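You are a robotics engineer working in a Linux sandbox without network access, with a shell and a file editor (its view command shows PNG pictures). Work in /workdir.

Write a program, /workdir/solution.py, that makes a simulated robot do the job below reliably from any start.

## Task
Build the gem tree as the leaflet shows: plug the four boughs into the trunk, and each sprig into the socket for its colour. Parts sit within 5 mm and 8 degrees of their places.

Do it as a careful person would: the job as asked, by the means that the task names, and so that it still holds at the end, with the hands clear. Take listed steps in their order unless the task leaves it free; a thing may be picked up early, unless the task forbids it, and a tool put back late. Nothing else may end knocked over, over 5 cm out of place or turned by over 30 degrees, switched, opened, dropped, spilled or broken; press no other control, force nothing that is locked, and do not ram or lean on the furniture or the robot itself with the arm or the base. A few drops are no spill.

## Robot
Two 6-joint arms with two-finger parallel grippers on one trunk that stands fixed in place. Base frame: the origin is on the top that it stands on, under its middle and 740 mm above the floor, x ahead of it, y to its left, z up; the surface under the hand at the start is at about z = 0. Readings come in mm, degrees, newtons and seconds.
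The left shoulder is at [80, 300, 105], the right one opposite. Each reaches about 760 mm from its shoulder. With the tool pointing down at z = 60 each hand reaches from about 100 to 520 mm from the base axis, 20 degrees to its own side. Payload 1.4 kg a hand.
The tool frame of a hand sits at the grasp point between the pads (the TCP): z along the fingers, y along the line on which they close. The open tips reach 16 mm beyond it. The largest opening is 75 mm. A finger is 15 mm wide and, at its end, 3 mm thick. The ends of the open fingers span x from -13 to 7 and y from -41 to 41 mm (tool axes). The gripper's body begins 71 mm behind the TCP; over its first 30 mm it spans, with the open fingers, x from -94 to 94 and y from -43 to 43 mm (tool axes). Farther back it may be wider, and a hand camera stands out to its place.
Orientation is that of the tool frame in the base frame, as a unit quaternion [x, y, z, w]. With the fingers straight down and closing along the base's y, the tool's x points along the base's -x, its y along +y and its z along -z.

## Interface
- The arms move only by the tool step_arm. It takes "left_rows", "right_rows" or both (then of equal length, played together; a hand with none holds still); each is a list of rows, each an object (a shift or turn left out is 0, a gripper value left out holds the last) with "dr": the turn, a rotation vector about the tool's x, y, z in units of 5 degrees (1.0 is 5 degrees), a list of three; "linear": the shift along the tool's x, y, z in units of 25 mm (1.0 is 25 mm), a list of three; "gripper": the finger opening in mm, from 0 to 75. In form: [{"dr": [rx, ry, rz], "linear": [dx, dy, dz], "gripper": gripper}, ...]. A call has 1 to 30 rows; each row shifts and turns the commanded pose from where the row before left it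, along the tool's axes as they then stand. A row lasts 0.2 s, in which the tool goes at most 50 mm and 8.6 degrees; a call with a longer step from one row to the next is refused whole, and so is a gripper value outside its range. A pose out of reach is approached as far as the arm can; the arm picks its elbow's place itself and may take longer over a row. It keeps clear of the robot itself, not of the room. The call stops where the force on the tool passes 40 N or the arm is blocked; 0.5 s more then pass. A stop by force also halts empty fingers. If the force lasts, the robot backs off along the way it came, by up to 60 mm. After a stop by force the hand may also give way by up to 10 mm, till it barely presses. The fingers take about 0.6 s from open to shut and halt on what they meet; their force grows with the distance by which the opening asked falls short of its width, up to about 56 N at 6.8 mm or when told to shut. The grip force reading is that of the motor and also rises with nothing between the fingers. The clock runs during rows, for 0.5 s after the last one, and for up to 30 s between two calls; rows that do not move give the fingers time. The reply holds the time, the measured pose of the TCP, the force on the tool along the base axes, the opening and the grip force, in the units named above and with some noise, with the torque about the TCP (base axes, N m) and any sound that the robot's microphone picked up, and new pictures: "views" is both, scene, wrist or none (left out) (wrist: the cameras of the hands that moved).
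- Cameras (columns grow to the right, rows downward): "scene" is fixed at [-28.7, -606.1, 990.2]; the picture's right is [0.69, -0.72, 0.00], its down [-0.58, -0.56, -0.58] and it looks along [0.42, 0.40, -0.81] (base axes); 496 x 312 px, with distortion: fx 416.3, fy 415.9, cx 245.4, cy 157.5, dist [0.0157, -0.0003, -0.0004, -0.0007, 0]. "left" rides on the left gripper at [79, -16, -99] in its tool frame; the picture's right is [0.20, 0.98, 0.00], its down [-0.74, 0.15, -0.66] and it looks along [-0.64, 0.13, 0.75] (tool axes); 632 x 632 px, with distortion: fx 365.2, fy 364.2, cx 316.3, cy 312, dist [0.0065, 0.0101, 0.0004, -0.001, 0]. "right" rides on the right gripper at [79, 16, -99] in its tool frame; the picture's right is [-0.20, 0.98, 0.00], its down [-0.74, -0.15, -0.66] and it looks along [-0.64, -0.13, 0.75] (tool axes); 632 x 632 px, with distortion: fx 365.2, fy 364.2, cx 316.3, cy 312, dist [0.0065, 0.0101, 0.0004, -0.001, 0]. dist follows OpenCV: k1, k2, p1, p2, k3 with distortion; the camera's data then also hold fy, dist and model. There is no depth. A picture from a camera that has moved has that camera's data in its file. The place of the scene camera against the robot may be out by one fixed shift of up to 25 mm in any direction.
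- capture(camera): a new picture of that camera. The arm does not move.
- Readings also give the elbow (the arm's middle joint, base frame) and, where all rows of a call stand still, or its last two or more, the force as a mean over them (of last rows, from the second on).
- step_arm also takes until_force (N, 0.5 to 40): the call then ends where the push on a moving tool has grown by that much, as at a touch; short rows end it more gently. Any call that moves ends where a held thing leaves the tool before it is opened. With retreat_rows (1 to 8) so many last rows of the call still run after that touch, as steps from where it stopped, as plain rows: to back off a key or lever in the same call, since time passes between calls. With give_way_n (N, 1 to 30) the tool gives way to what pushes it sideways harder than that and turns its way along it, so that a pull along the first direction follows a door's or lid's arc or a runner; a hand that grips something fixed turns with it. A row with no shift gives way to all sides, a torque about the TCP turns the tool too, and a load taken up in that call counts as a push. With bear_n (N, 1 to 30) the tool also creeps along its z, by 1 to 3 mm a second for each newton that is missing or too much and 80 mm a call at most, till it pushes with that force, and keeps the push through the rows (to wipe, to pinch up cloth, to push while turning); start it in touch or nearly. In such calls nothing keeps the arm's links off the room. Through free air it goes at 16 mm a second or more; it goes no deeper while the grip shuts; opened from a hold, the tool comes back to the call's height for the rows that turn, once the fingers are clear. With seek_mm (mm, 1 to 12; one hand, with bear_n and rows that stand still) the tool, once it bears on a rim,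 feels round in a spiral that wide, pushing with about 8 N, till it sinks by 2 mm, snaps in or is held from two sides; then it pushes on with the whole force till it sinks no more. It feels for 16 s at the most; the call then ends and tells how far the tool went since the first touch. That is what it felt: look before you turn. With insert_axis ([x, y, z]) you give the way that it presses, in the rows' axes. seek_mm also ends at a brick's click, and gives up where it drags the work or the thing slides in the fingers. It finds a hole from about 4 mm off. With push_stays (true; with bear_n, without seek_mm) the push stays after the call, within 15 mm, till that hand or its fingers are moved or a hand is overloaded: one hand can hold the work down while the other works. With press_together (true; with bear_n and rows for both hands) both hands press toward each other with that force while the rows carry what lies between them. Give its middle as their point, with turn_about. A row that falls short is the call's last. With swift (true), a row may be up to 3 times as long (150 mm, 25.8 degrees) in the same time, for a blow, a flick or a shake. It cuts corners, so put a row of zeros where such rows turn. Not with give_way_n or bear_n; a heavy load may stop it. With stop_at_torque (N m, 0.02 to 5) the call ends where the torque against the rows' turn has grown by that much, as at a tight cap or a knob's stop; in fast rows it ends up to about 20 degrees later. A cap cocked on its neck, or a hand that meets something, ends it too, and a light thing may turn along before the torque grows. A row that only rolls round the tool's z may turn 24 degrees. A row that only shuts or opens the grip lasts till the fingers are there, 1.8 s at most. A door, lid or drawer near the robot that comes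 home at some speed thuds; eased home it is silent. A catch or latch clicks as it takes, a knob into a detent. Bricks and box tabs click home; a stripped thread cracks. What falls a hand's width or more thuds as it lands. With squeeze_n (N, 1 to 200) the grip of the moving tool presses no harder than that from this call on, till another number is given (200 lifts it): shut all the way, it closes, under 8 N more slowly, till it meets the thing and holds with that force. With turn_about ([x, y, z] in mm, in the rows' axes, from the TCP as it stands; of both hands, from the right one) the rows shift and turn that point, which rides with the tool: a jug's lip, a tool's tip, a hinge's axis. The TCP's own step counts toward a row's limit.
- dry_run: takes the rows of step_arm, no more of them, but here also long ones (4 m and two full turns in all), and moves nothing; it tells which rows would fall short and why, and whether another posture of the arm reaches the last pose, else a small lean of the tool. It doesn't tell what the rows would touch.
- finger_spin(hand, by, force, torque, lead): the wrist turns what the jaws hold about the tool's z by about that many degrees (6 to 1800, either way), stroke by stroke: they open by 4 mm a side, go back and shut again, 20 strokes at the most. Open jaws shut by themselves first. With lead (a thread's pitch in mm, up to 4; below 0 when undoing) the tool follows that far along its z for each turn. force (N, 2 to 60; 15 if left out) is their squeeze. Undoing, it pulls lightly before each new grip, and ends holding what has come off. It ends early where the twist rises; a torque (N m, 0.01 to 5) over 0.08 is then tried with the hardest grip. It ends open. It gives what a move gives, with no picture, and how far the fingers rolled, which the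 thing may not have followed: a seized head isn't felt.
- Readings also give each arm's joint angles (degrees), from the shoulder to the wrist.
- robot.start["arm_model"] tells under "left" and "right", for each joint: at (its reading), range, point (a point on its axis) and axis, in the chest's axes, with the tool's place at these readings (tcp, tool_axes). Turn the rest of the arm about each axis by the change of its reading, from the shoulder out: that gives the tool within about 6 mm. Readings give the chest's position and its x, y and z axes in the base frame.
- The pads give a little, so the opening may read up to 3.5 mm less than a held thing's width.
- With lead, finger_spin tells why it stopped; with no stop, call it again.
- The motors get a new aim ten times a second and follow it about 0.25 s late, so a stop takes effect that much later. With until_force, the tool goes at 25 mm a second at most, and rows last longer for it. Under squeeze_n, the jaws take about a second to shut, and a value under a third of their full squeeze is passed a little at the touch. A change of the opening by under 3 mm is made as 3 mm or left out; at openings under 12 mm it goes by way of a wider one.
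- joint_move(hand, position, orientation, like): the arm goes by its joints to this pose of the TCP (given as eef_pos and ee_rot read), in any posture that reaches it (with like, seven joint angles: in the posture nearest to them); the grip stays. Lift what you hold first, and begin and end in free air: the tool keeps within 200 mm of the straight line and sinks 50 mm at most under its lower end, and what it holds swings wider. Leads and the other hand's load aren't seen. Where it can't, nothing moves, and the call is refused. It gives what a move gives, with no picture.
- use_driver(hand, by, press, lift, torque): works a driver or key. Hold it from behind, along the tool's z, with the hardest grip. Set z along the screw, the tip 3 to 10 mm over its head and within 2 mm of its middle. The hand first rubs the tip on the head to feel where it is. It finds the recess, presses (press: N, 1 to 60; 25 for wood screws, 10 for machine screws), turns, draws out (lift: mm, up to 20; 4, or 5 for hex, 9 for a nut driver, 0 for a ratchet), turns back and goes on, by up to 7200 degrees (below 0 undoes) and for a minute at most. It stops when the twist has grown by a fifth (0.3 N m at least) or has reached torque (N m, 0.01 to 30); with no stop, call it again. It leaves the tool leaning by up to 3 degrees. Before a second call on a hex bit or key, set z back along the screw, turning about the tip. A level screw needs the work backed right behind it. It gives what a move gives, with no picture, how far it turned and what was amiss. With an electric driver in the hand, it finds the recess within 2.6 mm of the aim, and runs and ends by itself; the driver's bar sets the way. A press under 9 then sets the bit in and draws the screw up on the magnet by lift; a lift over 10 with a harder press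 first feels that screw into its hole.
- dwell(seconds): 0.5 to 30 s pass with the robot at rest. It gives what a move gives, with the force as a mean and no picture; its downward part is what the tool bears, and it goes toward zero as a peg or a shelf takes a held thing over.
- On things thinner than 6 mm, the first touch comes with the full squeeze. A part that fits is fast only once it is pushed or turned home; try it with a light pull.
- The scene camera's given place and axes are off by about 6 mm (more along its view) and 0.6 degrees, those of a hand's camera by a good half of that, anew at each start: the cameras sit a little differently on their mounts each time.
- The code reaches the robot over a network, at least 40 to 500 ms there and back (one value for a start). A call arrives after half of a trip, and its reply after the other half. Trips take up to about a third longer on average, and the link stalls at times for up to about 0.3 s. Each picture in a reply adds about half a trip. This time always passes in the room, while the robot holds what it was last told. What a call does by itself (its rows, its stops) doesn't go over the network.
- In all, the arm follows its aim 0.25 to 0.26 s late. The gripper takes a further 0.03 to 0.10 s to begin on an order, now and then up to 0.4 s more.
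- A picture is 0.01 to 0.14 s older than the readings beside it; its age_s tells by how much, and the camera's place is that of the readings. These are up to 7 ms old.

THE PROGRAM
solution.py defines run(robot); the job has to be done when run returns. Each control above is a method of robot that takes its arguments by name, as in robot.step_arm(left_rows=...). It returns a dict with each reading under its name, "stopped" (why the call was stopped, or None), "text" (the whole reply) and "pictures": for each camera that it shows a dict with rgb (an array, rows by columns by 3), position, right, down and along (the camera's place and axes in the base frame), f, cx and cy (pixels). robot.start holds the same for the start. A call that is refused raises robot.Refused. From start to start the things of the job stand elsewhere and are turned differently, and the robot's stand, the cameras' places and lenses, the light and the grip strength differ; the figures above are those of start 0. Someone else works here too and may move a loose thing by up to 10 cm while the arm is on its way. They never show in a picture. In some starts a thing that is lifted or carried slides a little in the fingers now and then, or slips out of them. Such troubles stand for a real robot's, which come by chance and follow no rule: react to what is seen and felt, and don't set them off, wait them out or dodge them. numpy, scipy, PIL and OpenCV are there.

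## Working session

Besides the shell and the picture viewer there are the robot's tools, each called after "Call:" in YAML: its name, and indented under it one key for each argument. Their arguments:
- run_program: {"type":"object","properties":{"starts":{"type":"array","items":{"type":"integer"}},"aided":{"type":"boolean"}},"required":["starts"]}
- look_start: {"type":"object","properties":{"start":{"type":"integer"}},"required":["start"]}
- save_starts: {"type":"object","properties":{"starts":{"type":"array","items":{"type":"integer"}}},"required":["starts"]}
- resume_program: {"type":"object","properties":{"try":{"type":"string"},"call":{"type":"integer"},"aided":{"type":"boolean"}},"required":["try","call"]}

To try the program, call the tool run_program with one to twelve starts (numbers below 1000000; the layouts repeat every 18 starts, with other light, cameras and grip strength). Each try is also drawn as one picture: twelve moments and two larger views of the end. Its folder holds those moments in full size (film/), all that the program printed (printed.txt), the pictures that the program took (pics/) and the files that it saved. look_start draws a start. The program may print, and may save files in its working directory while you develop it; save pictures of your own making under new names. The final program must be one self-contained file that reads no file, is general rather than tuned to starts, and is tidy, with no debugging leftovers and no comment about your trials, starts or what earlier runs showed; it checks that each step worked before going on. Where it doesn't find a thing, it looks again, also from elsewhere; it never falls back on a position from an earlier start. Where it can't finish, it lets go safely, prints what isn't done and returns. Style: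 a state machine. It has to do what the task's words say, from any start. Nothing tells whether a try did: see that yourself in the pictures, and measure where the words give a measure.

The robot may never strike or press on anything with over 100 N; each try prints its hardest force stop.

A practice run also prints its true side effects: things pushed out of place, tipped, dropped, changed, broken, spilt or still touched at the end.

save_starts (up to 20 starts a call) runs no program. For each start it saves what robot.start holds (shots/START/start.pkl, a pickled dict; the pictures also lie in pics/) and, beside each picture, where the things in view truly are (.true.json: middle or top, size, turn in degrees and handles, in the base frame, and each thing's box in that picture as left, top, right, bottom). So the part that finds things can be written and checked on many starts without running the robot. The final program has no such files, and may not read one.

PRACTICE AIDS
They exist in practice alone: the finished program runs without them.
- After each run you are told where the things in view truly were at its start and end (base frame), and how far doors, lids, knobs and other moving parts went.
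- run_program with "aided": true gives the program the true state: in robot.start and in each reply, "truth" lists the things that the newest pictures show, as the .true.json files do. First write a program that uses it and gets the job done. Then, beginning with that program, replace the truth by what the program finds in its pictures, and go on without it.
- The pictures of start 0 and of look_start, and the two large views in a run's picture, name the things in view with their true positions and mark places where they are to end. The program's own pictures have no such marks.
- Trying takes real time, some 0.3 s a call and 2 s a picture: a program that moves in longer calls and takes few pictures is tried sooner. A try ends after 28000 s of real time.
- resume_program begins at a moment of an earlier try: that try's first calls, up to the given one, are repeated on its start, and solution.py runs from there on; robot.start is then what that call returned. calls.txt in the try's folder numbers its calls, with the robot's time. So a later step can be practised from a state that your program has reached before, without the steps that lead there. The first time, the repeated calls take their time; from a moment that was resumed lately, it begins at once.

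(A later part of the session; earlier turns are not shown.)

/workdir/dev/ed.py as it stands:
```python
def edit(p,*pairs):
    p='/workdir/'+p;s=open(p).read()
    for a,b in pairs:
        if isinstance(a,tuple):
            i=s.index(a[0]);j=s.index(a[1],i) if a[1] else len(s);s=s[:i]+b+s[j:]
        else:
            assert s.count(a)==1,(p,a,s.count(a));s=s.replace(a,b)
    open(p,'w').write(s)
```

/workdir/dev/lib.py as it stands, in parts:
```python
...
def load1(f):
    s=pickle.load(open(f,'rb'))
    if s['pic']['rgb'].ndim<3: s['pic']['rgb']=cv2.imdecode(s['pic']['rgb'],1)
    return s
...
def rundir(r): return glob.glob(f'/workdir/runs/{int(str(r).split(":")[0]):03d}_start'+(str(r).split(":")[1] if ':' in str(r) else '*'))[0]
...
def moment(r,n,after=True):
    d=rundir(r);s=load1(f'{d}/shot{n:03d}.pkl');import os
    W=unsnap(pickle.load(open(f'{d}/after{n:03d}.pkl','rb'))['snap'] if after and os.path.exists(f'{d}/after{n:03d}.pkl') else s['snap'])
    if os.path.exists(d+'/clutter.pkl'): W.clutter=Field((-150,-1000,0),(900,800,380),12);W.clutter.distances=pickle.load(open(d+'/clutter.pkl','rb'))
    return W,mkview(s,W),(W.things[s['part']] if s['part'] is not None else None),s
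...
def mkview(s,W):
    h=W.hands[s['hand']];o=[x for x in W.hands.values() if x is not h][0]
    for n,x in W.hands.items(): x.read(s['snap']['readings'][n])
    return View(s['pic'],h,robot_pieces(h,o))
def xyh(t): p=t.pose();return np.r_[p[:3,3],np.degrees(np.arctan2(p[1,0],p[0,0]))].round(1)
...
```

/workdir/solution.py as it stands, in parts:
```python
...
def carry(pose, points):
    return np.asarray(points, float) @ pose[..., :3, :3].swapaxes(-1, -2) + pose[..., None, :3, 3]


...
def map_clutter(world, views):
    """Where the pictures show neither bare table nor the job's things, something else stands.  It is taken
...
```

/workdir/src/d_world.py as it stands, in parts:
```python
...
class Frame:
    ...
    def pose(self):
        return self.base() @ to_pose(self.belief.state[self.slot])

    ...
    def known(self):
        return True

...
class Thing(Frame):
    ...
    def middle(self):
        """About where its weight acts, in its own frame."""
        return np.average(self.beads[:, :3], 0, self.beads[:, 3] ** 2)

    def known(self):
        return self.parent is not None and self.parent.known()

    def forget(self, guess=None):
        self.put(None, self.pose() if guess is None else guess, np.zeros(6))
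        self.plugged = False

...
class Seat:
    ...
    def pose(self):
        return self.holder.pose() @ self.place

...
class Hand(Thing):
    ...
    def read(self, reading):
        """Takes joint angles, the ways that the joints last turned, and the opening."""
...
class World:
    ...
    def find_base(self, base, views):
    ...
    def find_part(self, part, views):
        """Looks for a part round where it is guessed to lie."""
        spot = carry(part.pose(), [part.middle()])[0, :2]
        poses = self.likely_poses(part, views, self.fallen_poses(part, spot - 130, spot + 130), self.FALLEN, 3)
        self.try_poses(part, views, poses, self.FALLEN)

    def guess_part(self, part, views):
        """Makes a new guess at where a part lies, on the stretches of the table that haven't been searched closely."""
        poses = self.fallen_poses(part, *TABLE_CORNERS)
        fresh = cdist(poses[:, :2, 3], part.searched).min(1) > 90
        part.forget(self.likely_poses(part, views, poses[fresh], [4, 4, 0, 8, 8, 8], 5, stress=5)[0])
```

Call:
run_program:
  starts: [300,301,302,303,304,305,306,307]

```text
start 300: the program crashed; ended at 55 s after 20 calls; force stops 0; side effects: none; picture: runs/028_start300/film.png
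truly, at the start (base frame, mm): copper trunk on its stone middle [401.0, 10.0, 100.0], turned -91.0 degrees; long copper bough middle [247.0, -283.0, 36.0], turned -93.0 degrees; long copper bough middle [410.0, -290.0, 36.0], turned -93.0 degrees; short copper bough middle [328.0, -289.0, 37.0], turned 87.0 degrees; short copper bough middle [492.0, -296.0, 37.0], turned 87.0 degrees; yellow citrine sprig middle [291.0, 259.0, 36.0], turned -87.0 degrees; purple amethyst sprig middle [169.0, 252.0, 36.0], turned -87.0 degrees; green aventurine sprig middle [352.0, 263.0, 36.0], turned -87.0 degrees; green aventurine sprig middle [234.0, 196.0, 36.0], turned -87.0 degrees; purple amethyst sprig middle [409.0, 327.0, 36.0], turned -87.0 degrees; green aventurine sprig middle [227.0, 316.0, 36.0], turned -87.0 degrees; green aventurine sprig middle [295.0, 200.0, 36.0], turned -87.0 degrees; red garnet sprig middle [413.0, 267.0, 36.0], turned -87.0 degrees; orange carnelian sprig middle [173.0, 192.0, 36.0], turned -87.0 degrees; orange carnelian sprig middle [348.0, 323.0, 36.0], turned -87.0 degrees; red garnet sprig middle [230.0, 256.0, 36.0], turned -87.0 degrees
truly, at the end (base frame, mm): copper trunk on its stone middle [401.0, 10.0, 100.0], turned -91.0 degrees; long copper bough middle [247.0, -283.0, 36.0], turned -93.0 degrees; long copper bough middle [410.0, -290.0, 36.0], turned -93.0 degrees; short copper bough middle [328.0, -289.0, 37.0], turned 87.0 degrees; short copper bough middle [492.0, -296.0, 37.0], turned 87.0 degrees; yellow citrine sprig middle [291.0, 259.0, 36.0], turned -87.0 degrees; purple amethyst sprig middle [169.0, 252.0, 36.0], turned -87.0 degrees; green aventurine sprig middle [352.0, 263.0, 36.0], turned -87.0 degrees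; green aventurine sprig middle [234.0, 196.0, 36.0], turned -87.0 degrees; purple amethyst sprig middle [409.0, 327.0, 36.0], turned -87.0 degrees; green aventurine sprig middle [227.0, 316.0, 36.0], turned -87.0 degrees; green aventurine sprig middle [295.0, 200.0, 36.0], turned -87.0 degrees; red garnet sprig middle [413.0, 267.0, 36.0], turned -87.0 degrees; orange carnelian sprig middle [173.0, 192.0, 36.0], turned -87.0 degrees; orange carnelian sprig middle [348.0, 323.0, 36.0], turned -87.0 degrees; red garnet sprig middle [230.0, 256.0, 36.0], turned -87.0 degrees
Traceback (most recent call last):
  File "solution.py", line 2153, in run
    Job(robot).run()
    ~~~~~~~~~~~~~~^^
  File "solution.py", line 1559, in run
    state = state()
  File "solution.py", line 1851, in survey
    world.find_base(base, views)
    ~~~~~~~~~~~~~~~^^^^^^^^^^^^^
  File "solution.py", line 973, in find_base
    self.try_poses(base, views, self.likely_poses(base, views, shift(x, y) @ turn(Z, heading), sigmas, 5), sigmas)
                                ~~~~~~~~~~~~~~~~~^^^^^^^^^^^^^^^^^^^^^^^^^^^^^^^^^^^^^^^^^^^^^^^^^^^^^^^^
  File "solution.py", line 930, in likely_poses
    poses = np.repeat(poses[np.argsort(-merit(poses))[:200]], 10, 0)
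                                        ~~~~~^^^^^^^
  File "solution.py", line 916, in merit
    return np.concatenate([merit(half) for half in np.array_split(poses, 2)])
                           ~~~~~^^^^^^
  File "solution.py", line 916, in merit
    return np.concatenate([merit(half) for half in np.array_split(poses, 2)])
                           ~~~~~^^^^^^
  File "solution.py", line 916, in merit
    return np.concatenate([merit(half) for half in np.array_split(poses, 2)])
                           ~~~~~^^^^^^
  File "solution.py", line 925, in merit
    middles = carry(poses, [thing.middle()])[:, 0]
                            ~~~~~~~~~~~~^^
  File "solution.py", line 569, in middle
    return np.average(self.beads[:, :3], 0, self.beads[:, 3] ** 2)
           ~~~~~~~~~~^^^^^^^^^^^^^^^^^^^^^^^^^^^^^^^^^^^^^^^^^^^^^
ZeroDivisionError: Weights sum to zero, can't be normalized

start 301: the program crashed; ended at 50 s after 20 calls; force stops 0; side effects: none; picture: runs/028_start301/film.png
truly, at the start (base frame, mm): copper trunk on its stone middle [350.0, -90.0, 100.0], turned -72.0 degrees; long copper bough middle [363.0, -354.0, 36.0], turned -82.0 degrees; long copper bough middle [525.0, -331.0, 36.0], turned -82.0 degrees; short copper bough middle [444.0, -345.0, 37.0], turned 98.0 degrees; short copper bough middle [606.0, -321.0, 37.0], turned 98.0 degrees; yellow citrine sprig middle [291.0, 119.0, 36.0], turned -92.0 degrees; purple amethyst sprig middle [169.0, 123.0, 36.0], turned -92.0 degrees; green aventurine sprig middle [352.0, 118.0, 36.0], turned -92.0 degrees; green aventurine sprig middle [228.0, 61.0, 36.0], turned -92.0 degrees; purple amethyst sprig middle [415.0, 176.0, 36.0], turned -92.0 degrees; green aventurine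 sprig middle [232.0, 181.0, 36.0], turned -92.0 degrees; green aventurine sprig middle [289.0, 59.0, 36.0], turned -92.0 degrees; red garnet sprig middle [413.0, 116.0, 36.0], turned -92.0 degrees; orange carnelian sprig middle [167.0, 63.0, 36.0], turned -92.0 degrees; orange carnelian sprig middle [354.0, 178.0, 36.0], turned -92.0 degrees; red garnet sprig middle [230.0, 121.0, 36.0], turned -92.0 degrees
truly, at the end (base frame, mm): copper trunk on its stone middle [350.0, -90.0, 100.0], turned -72.0 degrees; long copper bough middle [363.0, -354.0, 36.0], turned -82.0 degrees; long copper bough middle [525.0, -331.0, 36.0], turned -82.0 degrees; short copper bough middle [444.0, -345.0, 37.0], turned 98.0 degrees; short copper bough middle [606.0, -321.0, 37.0], turned 98.0 degrees; yellow citrine sprig middle [291.0, 119.0, 36.0], turned -92.0 degrees; purple amethyst sprig middle [169.0, 123.0, 36.0], turned -92.0 degrees; green aventurine sprig middle [352.0, 118.0, 36.0], turned -92.0 degrees; green aventurine sprig middle [228.0, 61.0, 36.0], turned -92.0 degrees; purple amethyst sprig middle [415.0, 176.0, 36.0], turned -92.0 degrees; green aventurine sprig middle [232.0, 181.0, 36.0], turned -92.0 degrees; green aventurine sprig middle [289.0, 59.0, 36.0], turned -92.0 degrees; red garnet sprig middle [413.0, 116.0, 36.0], turned -92.0 degrees; orange carnelian sprig middle [167.0, 63.0, 36.0], turned -92.0 degrees; orange carnelian sprig middle [354.0, 178.0, 36.0], turned -92.0 degrees; red garnet sprig middle [230.0, 121.0, 36.0], turned -92.0 degrees
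Traceback (most recent call last):
  File "solution.py", line 2153, in run
    Job(robot).run()
    ~~~~~~~~~~~~~~^^
  File "solution.py", line 1559, in run
    state = state()
  File "solution.py", line 1851, in survey
    world.find_base(base, views)
    ~~~~~~~~~~~~~~~^^^^^^^^^^^^^
  File "solution.py", line 973, in find_base
    self.try_poses(base, views, self.likely_poses(base, views, shift(x, y) @ turn(Z, heading), sigmas, 5), sigmas)
                                ~~~~~~~~~~~~~~~~~^^^^^^^^^^^^^^^^^^^^^^^^^^^^^^^^^^^^^^^^^^^^^^^^^^^^^^^^
  File "solution.py", line 930, in likely_poses
    poses = np.repeat(poses[np.argsort(-merit(poses))[:200]], 10, 0)
                                        ~~~~~^^^^^^^
  File "solution.py", line 916, in merit
    return np.concatenate([merit(half) for half in np.array_split(poses, 2)])
                           ~~~~~^^^^^^
  File "solution.py", line 916, in merit
    return np.concatenate([merit(half) for half in np.array_split(poses, 2)])
                           ~~~~~^^^^^^
  File "solution.py", line 916, in merit
    return np.concatenate([merit(half) for half in np.array_split(poses, 2)])
                           ~~~~~^^^^^^
  File "solution.py", line 925, in merit
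    middles = carry(poses, [thing.middle()])[:, 0]
                            ~~~~~~~~~~~~^^
  File "solution.py", line 569, in middle
    return np.average(self.beads[:, :3], 0, self.beads[:, 3] ** 2)
           ~~~~~~~~~~^^^^^^^^^^^^^^^^^^^^^^^^^^^^^^^^^^^^^^^^^^^^^
ZeroDivisionError: Weights sum to zero, can't be normalized

start 302: the program crashed; ended at 54 s after 20 calls; force stops 0; side effects: none; picture: runs/028_start302/film.png
truly, at the start (base frame, mm): copper trunk on its stone middle [392.0, -194.0, 100.0], turned -79.0 degrees; long copper bough middle [215.0, -438.0, 36.0], turned -111.0 degrees; long copper bough middle [368.0, -496.0, 36.0], turned -111.0 degrees; short copper bough middle [444.0, -526.0, 37.0], turned 69.0 degrees; yellow citrine sprig middle [266.0, 82.0, 36.0], turned -76.0 degrees; green aventurine sprig middle [325.0, 96.0, 36.0], turned -76.0 degrees; purple amethyst sprig middle [370.0, 169.0, 36.0], turned -76.0 degrees; green aventurine sprig middle [192.0, 126.0, 36.0], turned -76.0 degrees; green aventurine sprig middle [280.0, 23.0, 36.0], turned -76.0 degrees; red garnet sprig middle [384.0, 111.0, 36.0], turned -76.0 degrees; orange carnelian sprig middle [311.0, 154.0, 36.0], turned -76.0 degrees; red garnet sprig middle [207.0, 67.0, 36.0], turned -76.0 degrees; orange carnelian sprig middle [252.0, 140.0, 36.0], turned -76.0 degrees; orange carnelian sprig middle [339.0, 38.0, 36.0], turned -76.0 degrees; tumbler barrel middle [331.0, 263.0, 46.0], turned -41.0 degrees; worn roller middle [419.0, 304.0, 16.0], turned -90.0 degrees
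truly, at the end (base frame, mm): copper trunk on its stone middle [392.0, -194.0, 100.0], turned -79.0 degrees; long copper bough middle [215.0, -438.0, 36.0], turned -111.0 degrees; long copper bough middle [368.0, -496.0, 36.0], turned -111.0 degrees; short copper bough middle [291.0, -469.0, 37.0], turned 69.0 degrees; short copper bough middle [444.0, -526.0, 37.0], turned 69.0 degrees; yellow citrine sprig middle [266.0, 82.0, 36.0], turned -76.0 degrees; purple amethyst sprig middle [147.0, 53.0, 36.0], turned -76.0 degrees; green aventurine sprig middle [325.0, 96.0, 36.0], turned -76.0 degrees; green aventurine sprig middle [221.0, 9.0, 36.0], turned -76.0 degrees; purple amethyst sprig middle [370.0, 169.0, 36.0], turned -76.0 degrees; green aventurine sprig middle [192.0, 126.0, 36.0], turned -76.0 degrees; green aventurine sprig middle [280.0, 23.0, 36.0], turned -76.0 degrees; red garnet sprig middle [384.0, 111.0, 36.0], turned -76.0 degrees; orange carnelian sprig middle [162.0, -5.0, 36.0], turned -76.0 degrees; orange carnelian sprig middle [311.0, 154.0, 36.0], turned -76.0 degrees; red garnet sprig middle [207.0, 67.0, 36.0], turned -76.0 degrees
Traceback (most recent call last):
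  File "solution.py", line 2153, in run
    Job(robot).run()
    ~~~~~~~~~~~~~~^^
  File "solution.py", line 1559, in run
    state = state()
  File "solution.py", line 1851, in survey
    world.find_base(base, views)
    ~~~~~~~~~~~~~~~^^^^^^^^^^^^^
  File "solution.py", line 973, in find_base
    self.try_poses(base, views, self.likely_poses(base, views, shift(x, y) @ turn(Z, heading), sigmas, 5), sigmas)
                                ~~~~~~~~~~~~~~~~~^^^^^^^^^^^^^^^^^^^^^^^^^^^^^^^^^^^^^^^^^^^^^^^^^^^^^^^^
  File "solution.py", line 930, in likely_poses
    poses = np.repeat(poses[np.argsort(-merit(poses))[:200]], 10, 0)
                                        ~~~~~^^^^^^^
  File "solution.py", line 916, in merit
    return np.concatenate([merit(half) for half in np.array_split(poses, 2)])
                           ~~~~~^^^^^^
  File "solution.py", line 916, in merit
    return np.concatenate([merit(half) for half in np.array_split(poses, 2)])
                           ~~~~~^^^^^^
  File "solution.py", line 916, in merit
    return np.concatenate([merit(half) for half in np.array_split(poses, 2)])
                           ~~~~~^^^^^^
  File "solution.py", line 925, in merit
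    middles = carry(poses, [thing.middle()])[:, 0]
                            ~~~~~~~~~~~~^^
  File "solution.py", line 569, in middle
    return np.average(self.beads[:, :3], 0, self.beads[:, 3] ** 2)
           ~~~~~~~~~~^^^^^^^^^^^^^^^^^^^^^^^^^^^^^^^^^^^^^^^^^^^^^
ZeroDivisionError: Weights sum to zero, can't be normalized

start 303: the program crashed; ended at 47 s after 20 calls; force stops 0; side effects: none; picture: runs/028_start303/film.png
truly, at the start (base frame, mm): copper trunk on its stone middle [369.0, -125.0, 100.0], turned -99.0 degrees; long copper bough middle [175.0, -385.0, 36.0], turned -90.0 degrees; long copper bough middle [339.0, -385.0, 36.0], turned -90.0 degrees; short copper bough middle [257.0, -387.0, 37.0], turned 90.0 degrees; short copper bough middle [421.0, -387.0, 37.0], turned 90.0 degrees; yellow citrine sprig middle [255.0, 105.0, 36.0], turned -102.0 degrees; purple amethyst sprig middle [135.0, 130.0, 36.0], turned -102.0 degrees; green aventurine sprig middle [314.0, 92.0, 36.0], turned -102.0 degrees; green aventurine sprig middle [182.0, 59.0, 36.0], turned -102.0 degrees; purple amethyst sprig middle [386.0, 138.0, 36.0], turned -102.0 degrees; green aventurine sprig middle [207.0, 176.0, 36.0], turned -102.0 degrees; green aventurine sprig middle [242.0, 46.0, 36.0], turned -102.0 degrees; red garnet sprig middle [374.0, 79.0, 36.0], turned -102.0 degrees; orange carnelian sprig middle [123.0, 71.0, 36.0], turned -102.0 degrees; orange carnelian sprig middle [327.0, 151.0, 36.0], turned -102.0 degrees; red garnet sprig middle [195.0, 117.0, 36.0], turned -102.0 degrees
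truly, at the end (base frame, mm): copper trunk on its stone middle [369.0, -125.0, 100.0], turned -99.0 degrees; long copper bough middle [175.0, -385.0, 36.0], turned -90.0 degrees; long copper bough middle [339.0, -385.0, 36.0], turned -90.0 degrees; short copper bough middle [257.0, -387.0, 37.0], turned 90.0 degrees; short copper bough middle [421.0, -387.0, 37.0], turned 90.0 degrees; yellow citrine sprig middle [255.0, 105.0, 36.0], turned -102.0 degrees; purple amethyst sprig middle [135.0, 130.0, 36.0], turned -102.0 degrees; green aventurine sprig middle [314.0, 92.0, 36.0], turned -102.0 degrees; green aventurine sprig middle [182.0, 59.0, 36.0], turned -102.0 degrees; purple amethyst sprig middle [386.0, 138.0, 36.0], turned -102.0 degrees; green aventurine sprig middle [207.0, 176.0, 36.0], turned -102.0 degrees; green aventurine sprig middle [242.0, 46.0, 36.0], turned -102.0 degrees; red garnet sprig middle [374.0, 79.0, 36.0], turned -102.0 degrees; orange carnelian sprig middle [123.0, 71.0, 36.0], turned -102.0 degrees; orange carnelian sprig middle [327.0, 151.0, 36.0], turned -102.0 degrees; red garnet sprig middle [195.0, 117.0, 36.0], turned -102.0 degrees
Traceback (most recent call last):
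  File "solution.py", line 2153, in run
    Job(robot).run()
    ~~~~~~~~~~~~~~^^
  File "solution.py", line 1559, in run
    state = state()
  File "solution.py", line 1851, in survey
    world.find_base(base, views)
    ~~~~~~~~~~~~~~~^^^^^^^^^^^^^
  File "solution.py", line 973, in find_base
    self.try_poses(base, views, self.likely_poses(base, views, shift(x, y) @ turn(Z, heading), sigmas, 5), sigmas)
                                ~~~~~~~~~~~~~~~~~^^^^^^^^^^^^^^^^^^^^^^^^^^^^^^^^^^^^^^^^^^^^^^^^^^^^^^^^
  File "solution.py", line 930, in likely_poses
    poses = np.repeat(poses[np.argsort(-merit(poses))[:200]], 10, 0)
                                        ~~~~~^^^^^^^
  File "solution.py", line 916, in merit
    return np.concatenate([merit(half) for half in np.array_split(poses, 2)])
                           ~~~~~^^^^^^
  File "solution.py", line 916, in merit
    return np.concatenate([merit(half) for half in np.array_split(poses, 2)])
                           ~~~~~^^^^^^
  File "solution.py", line 916, in merit
    return np.concatenate([merit(half) for half in np.array_split(poses, 2)])
                           ~~~~~^^^^^^
  File "solution.py", line 925, in merit
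    middles = carry(poses, [thing.middle()])[:, 0]
                            ~~~~~~~~~~~~^^
  File "solution.py", line 569, in middle
    return np.average(self.beads[:, :3], 0, self.beads[:, 3] ** 2)
           ~~~~~~~~~~^^^^^^^^^^^^^^^^^^^^^^^^^^^^^^^^^^^^^^^^^^^^^
ZeroDivisionError: Weights sum to zero, can't be normalized

start 304: the program crashed; ended at 48 s after 20 calls; force stops 0; side effects: none; picture: runs/028_start304/film.png
truly, at the start (base frame, mm): copper trunk on its stone middle [318.0, -119.0, 100.0], turned -81.0 degrees; long copper bough middle [215.0, -394.0, 36.0], turned -79.0 degrees; long copper bough middle [376.0, -363.0, 36.0], turned -79.0 degrees; short copper bough middle [296.0, -381.0, 37.0], turned 101.0 degrees; short copper bough middle [457.0, -350.0, 37.0], turned 101.0 degrees; yellow citrine sprig middle [275.0, 157.0, 36.0], turned -112.0 degrees; purple amethyst sprig middle [162.0, 203.0, 36.0], turned -112.0 degrees; green aventurine sprig middle [331.0, 135.0, 36.0], turned -112.0 degrees; green aventurine sprig middle [196.0, 125.0, 36.0], turned -112.0 degrees; purple amethyst sprig middle [410.0, 167.0, 36.0], turned -112.0 degrees; green aventurine sprig middle [241.0, 236.0, 36.0], turned -112.0 degrees; green aventurine sprig middle [252.0, 102.0, 36.0], turned -112.0 degrees; red garnet sprig middle [388.0, 112.0, 36.0], turned -112.0 degrees; orange carnelian sprig middle [139.0, 148.0, 36.0], turned -112.0 degrees; orange carnelian sprig middle [354.0, 190.0, 36.0], turned -112.0 degrees; red garnet sprig middle [218.0, 180.0, 36.0], turned -112.0 degrees
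truly, at the end (base frame, mm): copper trunk on its stone middle [318.0, -119.0, 100.0], turned -81.0 degrees; long copper bough middle [215.0, -394.0, 36.0], turned -79.0 degrees; long copper bough middle [376.0, -363.0, 36.0], turned -79.0 degrees; short copper bough middle [296.0, -381.0, 37.0], turned 101.0 degrees; short copper bough middle [457.0, -350.0, 37.0], turned 101.0 degrees; yellow citrine sprig middle [275.0, 157.0, 36.0], turned -112.0 degrees; purple amethyst sprig middle [162.0, 203.0, 36.0], turned -112.0 degrees; green aventurine sprig middle [331.0, 135.0, 36.0], turned -112.0 degrees; green aventurine sprig middle [196.0, 125.0, 36.0], turned -112.0 degrees; purple amethyst sprig middle [410.0, 167.0, 36.0], turned -112.0 degrees; green aventurine sprig middle [241.0, 236.0, 36.0], turned -112.0 degrees; green aventurine sprig middle [252.0, 102.0, 36.0], turned -112.0 degrees; red garnet sprig middle [388.0, 112.0, 36.0], turned -112.0 degrees; orange carnelian sprig middle [139.0, 148.0, 36.0], turned -112.0 degrees; orange carnelian sprig middle [354.0, 190.0, 36.0], turned -112.0 degrees; red garnet sprig middle [218.0, 180.0, 36.0], turned -112.0 degrees
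Traceback (most recent call last):
  File "solution.py", line 2153, in run
    Job(robot).run()
    ~~~~~~~~~~~~~~^^
  File "solution.py", line 1559, in run
    state = state()
  File "solution.py", line 1851, in survey
    world.find_base(base, views)
    ~~~~~~~~~~~~~~~^^^^^^^^^^^^^
  File "solution.py", line 973, in find_base
    self.try_poses(base, views, self.likely_poses(base, views, shift(x, y) @ turn(Z, heading), sigmas, 5), sigmas)
                                ~~~~~~~~~~~~~~~~~^^^^^^^^^^^^^^^^^^^^^^^^^^^^^^^^^^^^^^^^^^^^^^^^^^^^^^^^
  File "solution.py", line 930, in likely_poses
    poses = np.repeat(poses[np.argsort(-merit(poses))[:200]], 10, 0)
                                        ~~~~~^^^^^^^
  File "solution.py", line 916, in merit
    return np.concatenate([merit(half) for half in np.array_split(poses, 2)])
                           ~~~~~^^^^^^
  File "solution.py", line 916, in merit
    return np.concatenate([merit(half) for half in np.array_split(poses, 2)])
                           ~~~~~^^^^^^
  File "solution.py", line 916, in merit
    return np.concatenate([merit(half) for half in np.array_split(poses, 2)])
                           ~~~~~^^^^^^
  File "solution.py", line 925, in merit
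    middles = carry(poses, [thing.middle()])[:, 0]
                            ~~~~~~~~~~~~^^
  File "solution.py", line 569, in middle
    return np.average(self.beads[:, :3], 0, self.beads[:, 3] ** 2)
           ~~~~~~~~~~^^^^^^^^^^^^^^^^^^^^^^^^^^^^^^^^^^^^^^^^^^^^^
ZeroDivisionError: Weights sum to zero, can't be normalized

start 305: the program crashed; ended at 47 s after 20 calls; force stops 0; side effects: none; picture: runs/028_start305/film.png
truly, at the start (base frame, mm): copper trunk on its stone middle [347.0, -204.0, 100.0], turned -82.0 degrees; long copper bough middle [316.0, -422.0, 36.0], turned -96.0 degrees; short copper bough middle [235.0, -416.0, 37.0], turned 84.0 degrees; short copper bough middle [398.0, -433.0, 37.0], turned 84.0 degrees; yellow citrine sprig middle [230.0, 18.0, 36.0], turned -104.0 degrees; purple amethyst sprig middle [111.0, 47.0, 36.0], turned -104.0 degrees; green aventurine sprig middle [289.0, 3.0, 36.0], turned -104.0 degrees; green aventurine sprig middle [156.0, -26.0, 36.0], turned -104.0 degrees; purple amethyst sprig middle [362.0, 47.0, 36.0], turned -104.0 degrees; green aventurine sprig middle [185.0, 91.0, 36.0], turned -104.0 degrees; green aventurine sprig middle [215.0, -40.0, 36.0], turned -104.0 degrees; red garnet sprig middle [348.0, -11.0, 36.0], turned -104.0 degrees; orange carnelian sprig middle [97.0, -11.0, 36.0], turned -104.0 degrees; orange carnelian sprig middle [303.0, 62.0, 36.0], turned -104.0 degrees; red garnet sprig middle [170.0, 32.0, 36.0], turned -104.0 degrees; orange carnelian sprig middle [244.0, 76.0, 36.0], turned -104.0 degrees
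truly, at the end (base frame, mm): copper trunk on its stone middle [347.0, -204.0, 100.0], turned -82.0 degrees; long copper bough middle [153.0, -405.0, 36.0], turned -96.0 degrees; long copper bough middle [316.0, -422.0, 36.0], turned -96.0 degrees; short copper bough middle [235.0, -416.0, 37.0], turned 84.0 degrees; short copper bough middle [398.0, -433.0, 37.0], turned 84.0 degrees; yellow citrine sprig middle [230.0, 18.0, 36.0], turned -104.0 degrees; purple amethyst sprig middle [111.0, 47.0, 36.0], turned -104.0 degrees; green aventurine sprig middle [289.0, 3.0, 36.0], turned -104.0 degrees; green aventurine sprig middle [156.0, -26.0, 36.0], turned -104.0 degrees; purple amethyst sprig middle [362.0, 47.0, 36.0], turned -104.0 degrees; green aventurine sprig middle [185.0, 91.0, 36.0], turned -104.0 degrees; green aventurine sprig middle [215.0, -40.0, 36.0], turned -104.0 degrees; red garnet sprig middle [348.0, -11.0, 36.0], turned -104.0 degrees; orange carnelian sprig middle [97.0, -11.0, 36.0], turned -104.0 degrees; orange carnelian sprig middle [303.0, 62.0, 36.0], turned -104.0 degrees; red garnet sprig middle [170.0, 32.0, 36.0], turned -104.0 degrees
Traceback (most recent call last):
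  File "solution.py", line 2153, in run
    Job(robot).run()
    ~~~~~~~~~~~~~~^^
  File "solution.py", line 1559, in run
    state = state()
  File "solution.py", line 1851, in survey
    world.find_base(base, views)
    ~~~~~~~~~~~~~~~^^^^^^^^^^^^^
  File "solution.py", line 973, in find_base
    self.try_poses(base, views, self.likely_poses(base, views, shift(x, y) @ turn(Z, heading), sigmas, 5), sigmas)
                                ~~~~~~~~~~~~~~~~~^^^^^^^^^^^^^^^^^^^^^^^^^^^^^^^^^^^^^^^^^^^^^^^^^^^^^^^^
  File "solution.py", line 930, in likely_poses
    poses = np.repeat(poses[np.argsort(-merit(poses))[:200]], 10, 0)
                                        ~~~~~^^^^^^^
  File "solution.py", line 916, in merit
    return np.concatenate([merit(half) for half in np.array_split(poses, 2)])
                           ~~~~~^^^^^^
  File "solution.py", line 916, in merit
    return np.concatenate([merit(half) for half in np.array_split(poses, 2)])
                           ~~~~~^^^^^^
  File "solution.py", line 916, in merit
    return np.concatenate([merit(half) for half in np.array_split(poses, 2)])
                           ~~~~~^^^^^^
  File "solution.py", line 925, in merit
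    middles = carry(poses, [thing.middle()])[:, 0]
                            ~~~~~~~~~~~~^^
  File "solution.py", line 569, in middle
    return np.average(self.beads[:, :3], 0, self.beads[:, 3] ** 2)
           ~~~~~~~~~~^^^^^^^^^^^^^^^^^^^^^^^^^^^^^^^^^^^^^^^^^^^^^
ZeroDivisionError: Weights sum to zero, can't be normalized

start 306: the program crashed; ended at 54 s after 20 calls; force stops 0; side effects: none; picture: runs/028_start306/film.png
truly, at the start (base frame, mm): copper trunk on its stone middle [401.0, -200.0, 100.0], turned -106.0 degrees; long copper bough middle [362.0, -435.0, 36.0], turned -97.0 degrees; long copper bough middle [525.0, -455.0, 36.0], turned -97.0 degrees; short copper bough middle [443.0, -447.0, 37.0], turned 83.0 degrees; short copper bough middle [606.0, -467.0, 37.0], turned 83.0 degrees; yellow citrine sprig middle [246.0, 62.0, 36.0], turned -102.0 degrees; purple amethyst sprig middle [126.0, 87.0, 36.0], turned -102.0 degrees; green aventurine sprig middle [305.0, 50.0, 36.0], turned -102.0 degrees; green aventurine sprig middle [174.0, 16.0, 36.0], turned -102.0 degrees; purple amethyst sprig middle [377.0, 96.0, 36.0], turned -102.0 degrees; green aventurine sprig middle [198.0, 134.0, 36.0], turned -102.0 degrees; green aventurine sprig middle [233.0, 4.0, 36.0], turned -102.0 degrees; red garnet sprig middle [365.0, 37.0, 36.0], turned -102.0 degrees; orange carnelian sprig middle [114.0, 29.0, 36.0], turned -102.0 degrees; orange carnelian sprig middle [318.0, 109.0, 36.0], turned -102.0 degrees; red garnet sprig middle [186.0, 75.0, 36.0], turned -102.0 degrees
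truly, at the end (base frame, mm): copper trunk on its stone middle [401.0, -200.0, 100.0], turned -106.0 degrees; long copper bough middle [362.0, -435.0, 36.0], turned -97.0 degrees; long copper bough middle [525.0, -455.0, 36.0], turned -97.0 degrees; short copper bough middle [443.0, -447.0, 37.0], turned 83.0 degrees; short copper bough middle [606.0, -467.0, 37.0], turned 83.0 degrees; yellow citrine sprig middle [246.0, 62.0, 36.0], turned -102.0 degrees; purple amethyst sprig middle [126.0, 87.0, 36.0], turned -102.0 degrees; green aventurine sprig middle [305.0, 50.0, 36.0], turned -102.0 degrees; green aventurine sprig middle [174.0, 16.0, 36.0], turned -102.0 degrees; purple amethyst sprig middle [377.0, 96.0, 36.0], turned -102.0 degrees; green aventurine sprig middle [198.0, 134.0, 36.0], turned -102.0 degrees; green aventurine sprig middle [233.0, 4.0, 36.0], turned -102.0 degrees; red garnet sprig middle [365.0, 37.0, 36.0], turned -102.0 degrees; orange carnelian sprig middle [114.0, 29.0, 36.0], turned -102.0 degrees; orange carnelian sprig middle [318.0, 109.0, 36.0], turned -102.0 degrees; red garnet sprig middle [186.0, 75.0, 36.0], turned -102.0 degrees
Traceback (most recent call last):
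  File "solution.py", line 2153, in run
    Job(robot).run()
    ~~~~~~~~~~~~~~^^
  File "solution.py", line 1559, in run
    state = state()
  File "solution.py", line 1851, in survey
    world.find_base(base, views)
    ~~~~~~~~~~~~~~~^^^^^^^^^^^^^
  File "solution.py", line 973, in find_base
    self.try_poses(base, views, self.likely_poses(base, views, shift(x, y) @ turn(Z, heading), sigmas, 5), sigmas)
                                ~~~~~~~~~~~~~~~~~^^^^^^^^^^^^^^^^^^^^^^^^^^^^^^^^^^^^^^^^^^^^^^^^^^^^^^^^
  File "solution.py", line 930, in likely_poses
    poses = np.repeat(poses[np.argsort(-merit(poses))[:200]], 10, 0)
                                        ~~~~~^^^^^^^
  File "solution.py", line 916, in merit
    return np.concatenate([merit(half) for half in np.array_split(poses, 2)])
                           ~~~~~^^^^^^
  File "solution.py", line 916, in merit
    return np.concatenate([merit(half) for half in np.array_split(poses, 2)])
                           ~~~~~^^^^^^
  File "solution.py", line 916, in merit
    return np.concatenate([merit(half) for half in np.array_split(poses, 2)])
                           ~~~~~^^^^^^
  File "solution.py", line 925, in merit
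    middles = carry(poses, [thing.middle()])[:, 0]
                            ~~~~~~~~~~~~^^
  File "solution.py", line 569, in middle
    return np.average(self.beads[:, :3], 0, self.beads[:, 3] ** 2)
           ~~~~~~~~~~^^^^^^^^^^^^^^^^^^^^^^^^^^^^^^^^^^^^^^^^^^^^^
ZeroDivisionError: Weights sum to zero, can't be normalized

start 307: the program crashed; ended at 53 s after 20 calls; force stops 0; side effects: none; picture: runs/028_start307/film.png
truly, at the start (base frame, mm): copper trunk on its stone middle [358.0, -223.0, 100.0], turned -127.0 degrees; long copper bough middle [247.0, -451.0, 36.0], turned -108.0 degrees; long copper bough middle [402.0, -503.0, 36.0], turned -108.0 degrees; short copper bough middle [324.0, -479.0, 37.0], turned 72.0 degrees; short copper bough middle [479.0, -530.0, 37.0], turned 72.0 degrees; yellow citrine sprig middle [263.0, 38.0, 36.0], turned -63.0 degrees; purple amethyst sprig middle [155.0, -18.0, 36.0], turned -63.0 degrees; green aventurine sprig middle [318.0, 65.0, 36.0], turned -63.0 degrees; green aventurine sprig middle [236.0, -43.0, 36.0], turned -63.0 degrees; purple amethyst sprig middle [345.0, 147.0, 36.0], turned -63.0 degrees; green aventurine sprig middle [182.0, 64.0, 36.0], turned -63.0 degrees; green aventurine sprig middle [290.0, -16.0, 36.0], turned -63.0 degrees; red garnet sprig middle [372.0, 93.0, 36.0], turned -63.0 degrees; orange carnelian sprig middle [182.0, -71.0, 36.0], turned -63.0 degrees; orange carnelian sprig middle [290.0, 119.0, 36.0], turned -63.0 degrees; red garnet sprig middle [209.0, 10.0, 36.0], turned -63.0 degrees
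truly, at the end (base frame, mm): copper trunk on its stone middle [358.0, -223.0, 100.0], turned -127.0 degrees; long copper bough middle [247.0, -451.0, 36.0], turned -108.0 degrees; long copper bough middle [402.0, -503.0, 36.0], turned -108.0 degrees; short copper bough middle [324.0, -479.0, 37.0], turned 72.0 degrees; short copper bough middle [479.0, -530.0, 37.0], turned 72.0 degrees; yellow citrine sprig middle [263.0, 38.0, 36.0], turned -63.0 degrees; purple amethyst sprig middle [155.0, -18.0, 36.0], turned -63.0 degrees; green aventurine sprig middle [318.0, 65.0, 36.0], turned -63.0 degrees; green aventurine sprig middle [236.0, -43.0, 36.0], turned -63.0 degrees; purple amethyst sprig middle [345.0, 147.0, 36.0], turned -63.0 degrees; green aventurine sprig middle [182.0, 64.0, 36.0], turned -63.0 degrees; green aventurine sprig middle [290.0, -16.0, 36.0], turned -63.0 degrees; red garnet sprig middle [372.0, 93.0, 36.0], turned -63.0 degrees; orange carnelian sprig middle [182.0, -71.0, 36.0], turned -63.0 degrees; orange carnelian sprig middle [290.0, 119.0, 36.0], turned -63.0 degrees; red garnet sprig middle [209.0, 10.0, 36.0], turned -63.0 degrees
Traceback (most recent call last):
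  File "solution.py", line 2153, in run
    Job(robot).run()
    ~~~~~~~~~~~~~~^^
  File "solution.py", line 1559, in run
    state = state()
  File "solution.py", line 1851, in survey
    world.find_base(base, views)
    ~~~~~~~~~~~~~~~^^^^^^^^^^^^^
  File "solution.py", line 973, in find_base
    self.try_poses(base, views, self.likely_poses(base, views, shift(x, y) @ turn(Z, heading), sigmas, 5), sigmas)
                                ~~~~~~~~~~~~~~~~~^^^^^^^^^^^^^^^^^^^^^^^^^^^^^^^^^^^^^^^^^^^^^^^^^^^^^^^^
  File "solution.py", line 930, in likely_poses
    poses = np.repeat(poses[np.argsort(-merit(poses))[:200]], 10, 0)
                                        ~~~~~^^^^^^^
  File "solution.py", line 916, in merit
    return np.concatenate([merit(half) for half in np.array_split(poses, 2)])
                           ~~~~~^^^^^^
  File "solution.py", line 916, in merit
    return np.concatenate([merit(half) for half in np.array_split(poses, 2)])
                           ~~~~~^^^^^^
  File "solution.py", line 916, in merit
    return np.concatenate([merit(half) for half in np.array_split(poses, 2)])
                           ~~~~~^^^^^^
  File "solution.py", line 925, in merit
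    middles = carry(poses, [thing.middle()])[:, 0]
                            ~~~~~~~~~~~~^^
  File "solution.py", line 569, in middle
    return np.average(self.beads[:, :3], 0, self.beads[:, 3] ** 2)
           ~~~~~~~~~~^^^^^^^^^^^^^^^^^^^^^^^^^^^^^^^^^^^^^^^^^^^^^
ZeroDivisionError: Weights sum to zero, can't be normalized
```

```bash
cd /workdir; python3 - <<'E'
import sys,re; sys.path.insert(0,'dev')
from ed import edit
edit('src/d_world.py',
("""            middles = carry(poses, [thing.middle()])[:, 0]
            buried = thing in self.parts and (self.clutter(middles) < 10) | (middles[:, Z] < 0)
            return np.log((total + 0.03) / (count + 0.3) @ groups + 0.02) @ weights - 10 * buried
""","""            merits = np.log((total + 0.03) / (count + 0.3) @ groups + 0.02) @ weights
            if thing in self.parts:
                middles = carry(poses, [thing.middle()])[:, 0]
                merits[(self.clutter(middles) < 10) | (middles[:, Z] < 0)] -= 10
            return merits
"""))
s=open('src/d_world.py').read();s=re.sub(r'\btruth\b','vague',s);open('src/d_world.py','w').write(s)
E
grep -n "likely_poses\|vague" src/*.py | cut -c1-140; ./build.sh; awk 'length>120' solution.py
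cd dev; cat > t14.py <<'E'
from lib import *
import warnings;warnings.simplefilter('error',DeprecationWarning);warnings.simplefilter('error',FutureWarning)
d=rundir('027:255');W,v,p,s=moment('027:255',8,False);W.clutter=None
views=[mkview(load1(f'{d}/shot{n:03d}.pkl'),W) for n in range(1,9)]
for b in W.bases: W.find_base(b,views);print(b.name,b.known(),xyh(b))
map_clutter(W,views)
d=rundir('027:227');W,v,p,s=moment('027:227',212)
views=[mkview(load1(f'{d}/shot{n:03d}.pkl'),W) for n in (210,211,212)]
g=p.pose();W.find_part(p,views);print(p.name,p.known(),carry(p.pose(),[p.middle()]))
p.forget(g);p.searched=[g[:2,3]+500];W.guess_part(p,views);print('guess',carry(p.pose(),[p.middle()]))
b=W.boughs[0];b.forget(g);b.searched=[g[:2,3]];W.find_part(b,views);print('bough that is not there:',b.known());b.forget(g);W.guess_part(b,views);print('ok')
E
timeout 500 python3 t14.py
```

```text
src/d_world.py:298:        vague = sketch.sigmas[sketch.piece] * sketch.scale
src/d_world.py:299:        sigmas = np.sqrt(vague ** 2 + 0.5 ** 2 + (0.4 * (reach - 3)) ** 2)
src/d_world.py:306:            shared = gram[7:, 7:] + np.eye(3) / (np.array([0.15, 0.15, 0.3]) ** 2 + vague[mine].mean() ** 2 / 2)
src/d_world.py:319:        vague = sketch.sigmas[sketch.piece]
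src/d_world.py:320:        hits = found & (abs(offsets) < 1.3 + 1.5 * vague * sketch.scale)
src/d_world.py:434:    def likely_poses(self, thing, views, poses, sigmas, blur, stress=1):
src/d_world.py:509:        self.try_poses(base, views, self.likely_poses(base, views, shift(x, y) @ turn(Z, heading), sigmas, 5), sigmas)
src/d_world.py:524:        poses = self.likely_poses(part, views, self.fallen_poses(part, spot - 130, spot + 130), self.FALLEN, 3)
src/d_world.py:531:        part.forget(self.likely_poses(part, views, poses[fresh], [4, 4, 0, 8, 8, 8], 5, stress=5)[0])
2155 solution.py
trunk True [ 377.6  -24.9    0.  -103.1]
board of boughs True [ 319.4 -269.    -0.     0.8]
board of sprigs True [271.5 215.7  -0.  177.5]
sprig True [[297.86  10.05  24.83]]
guess [[298.41   9.45  17.06]]
bough that is not there: False
ok
```

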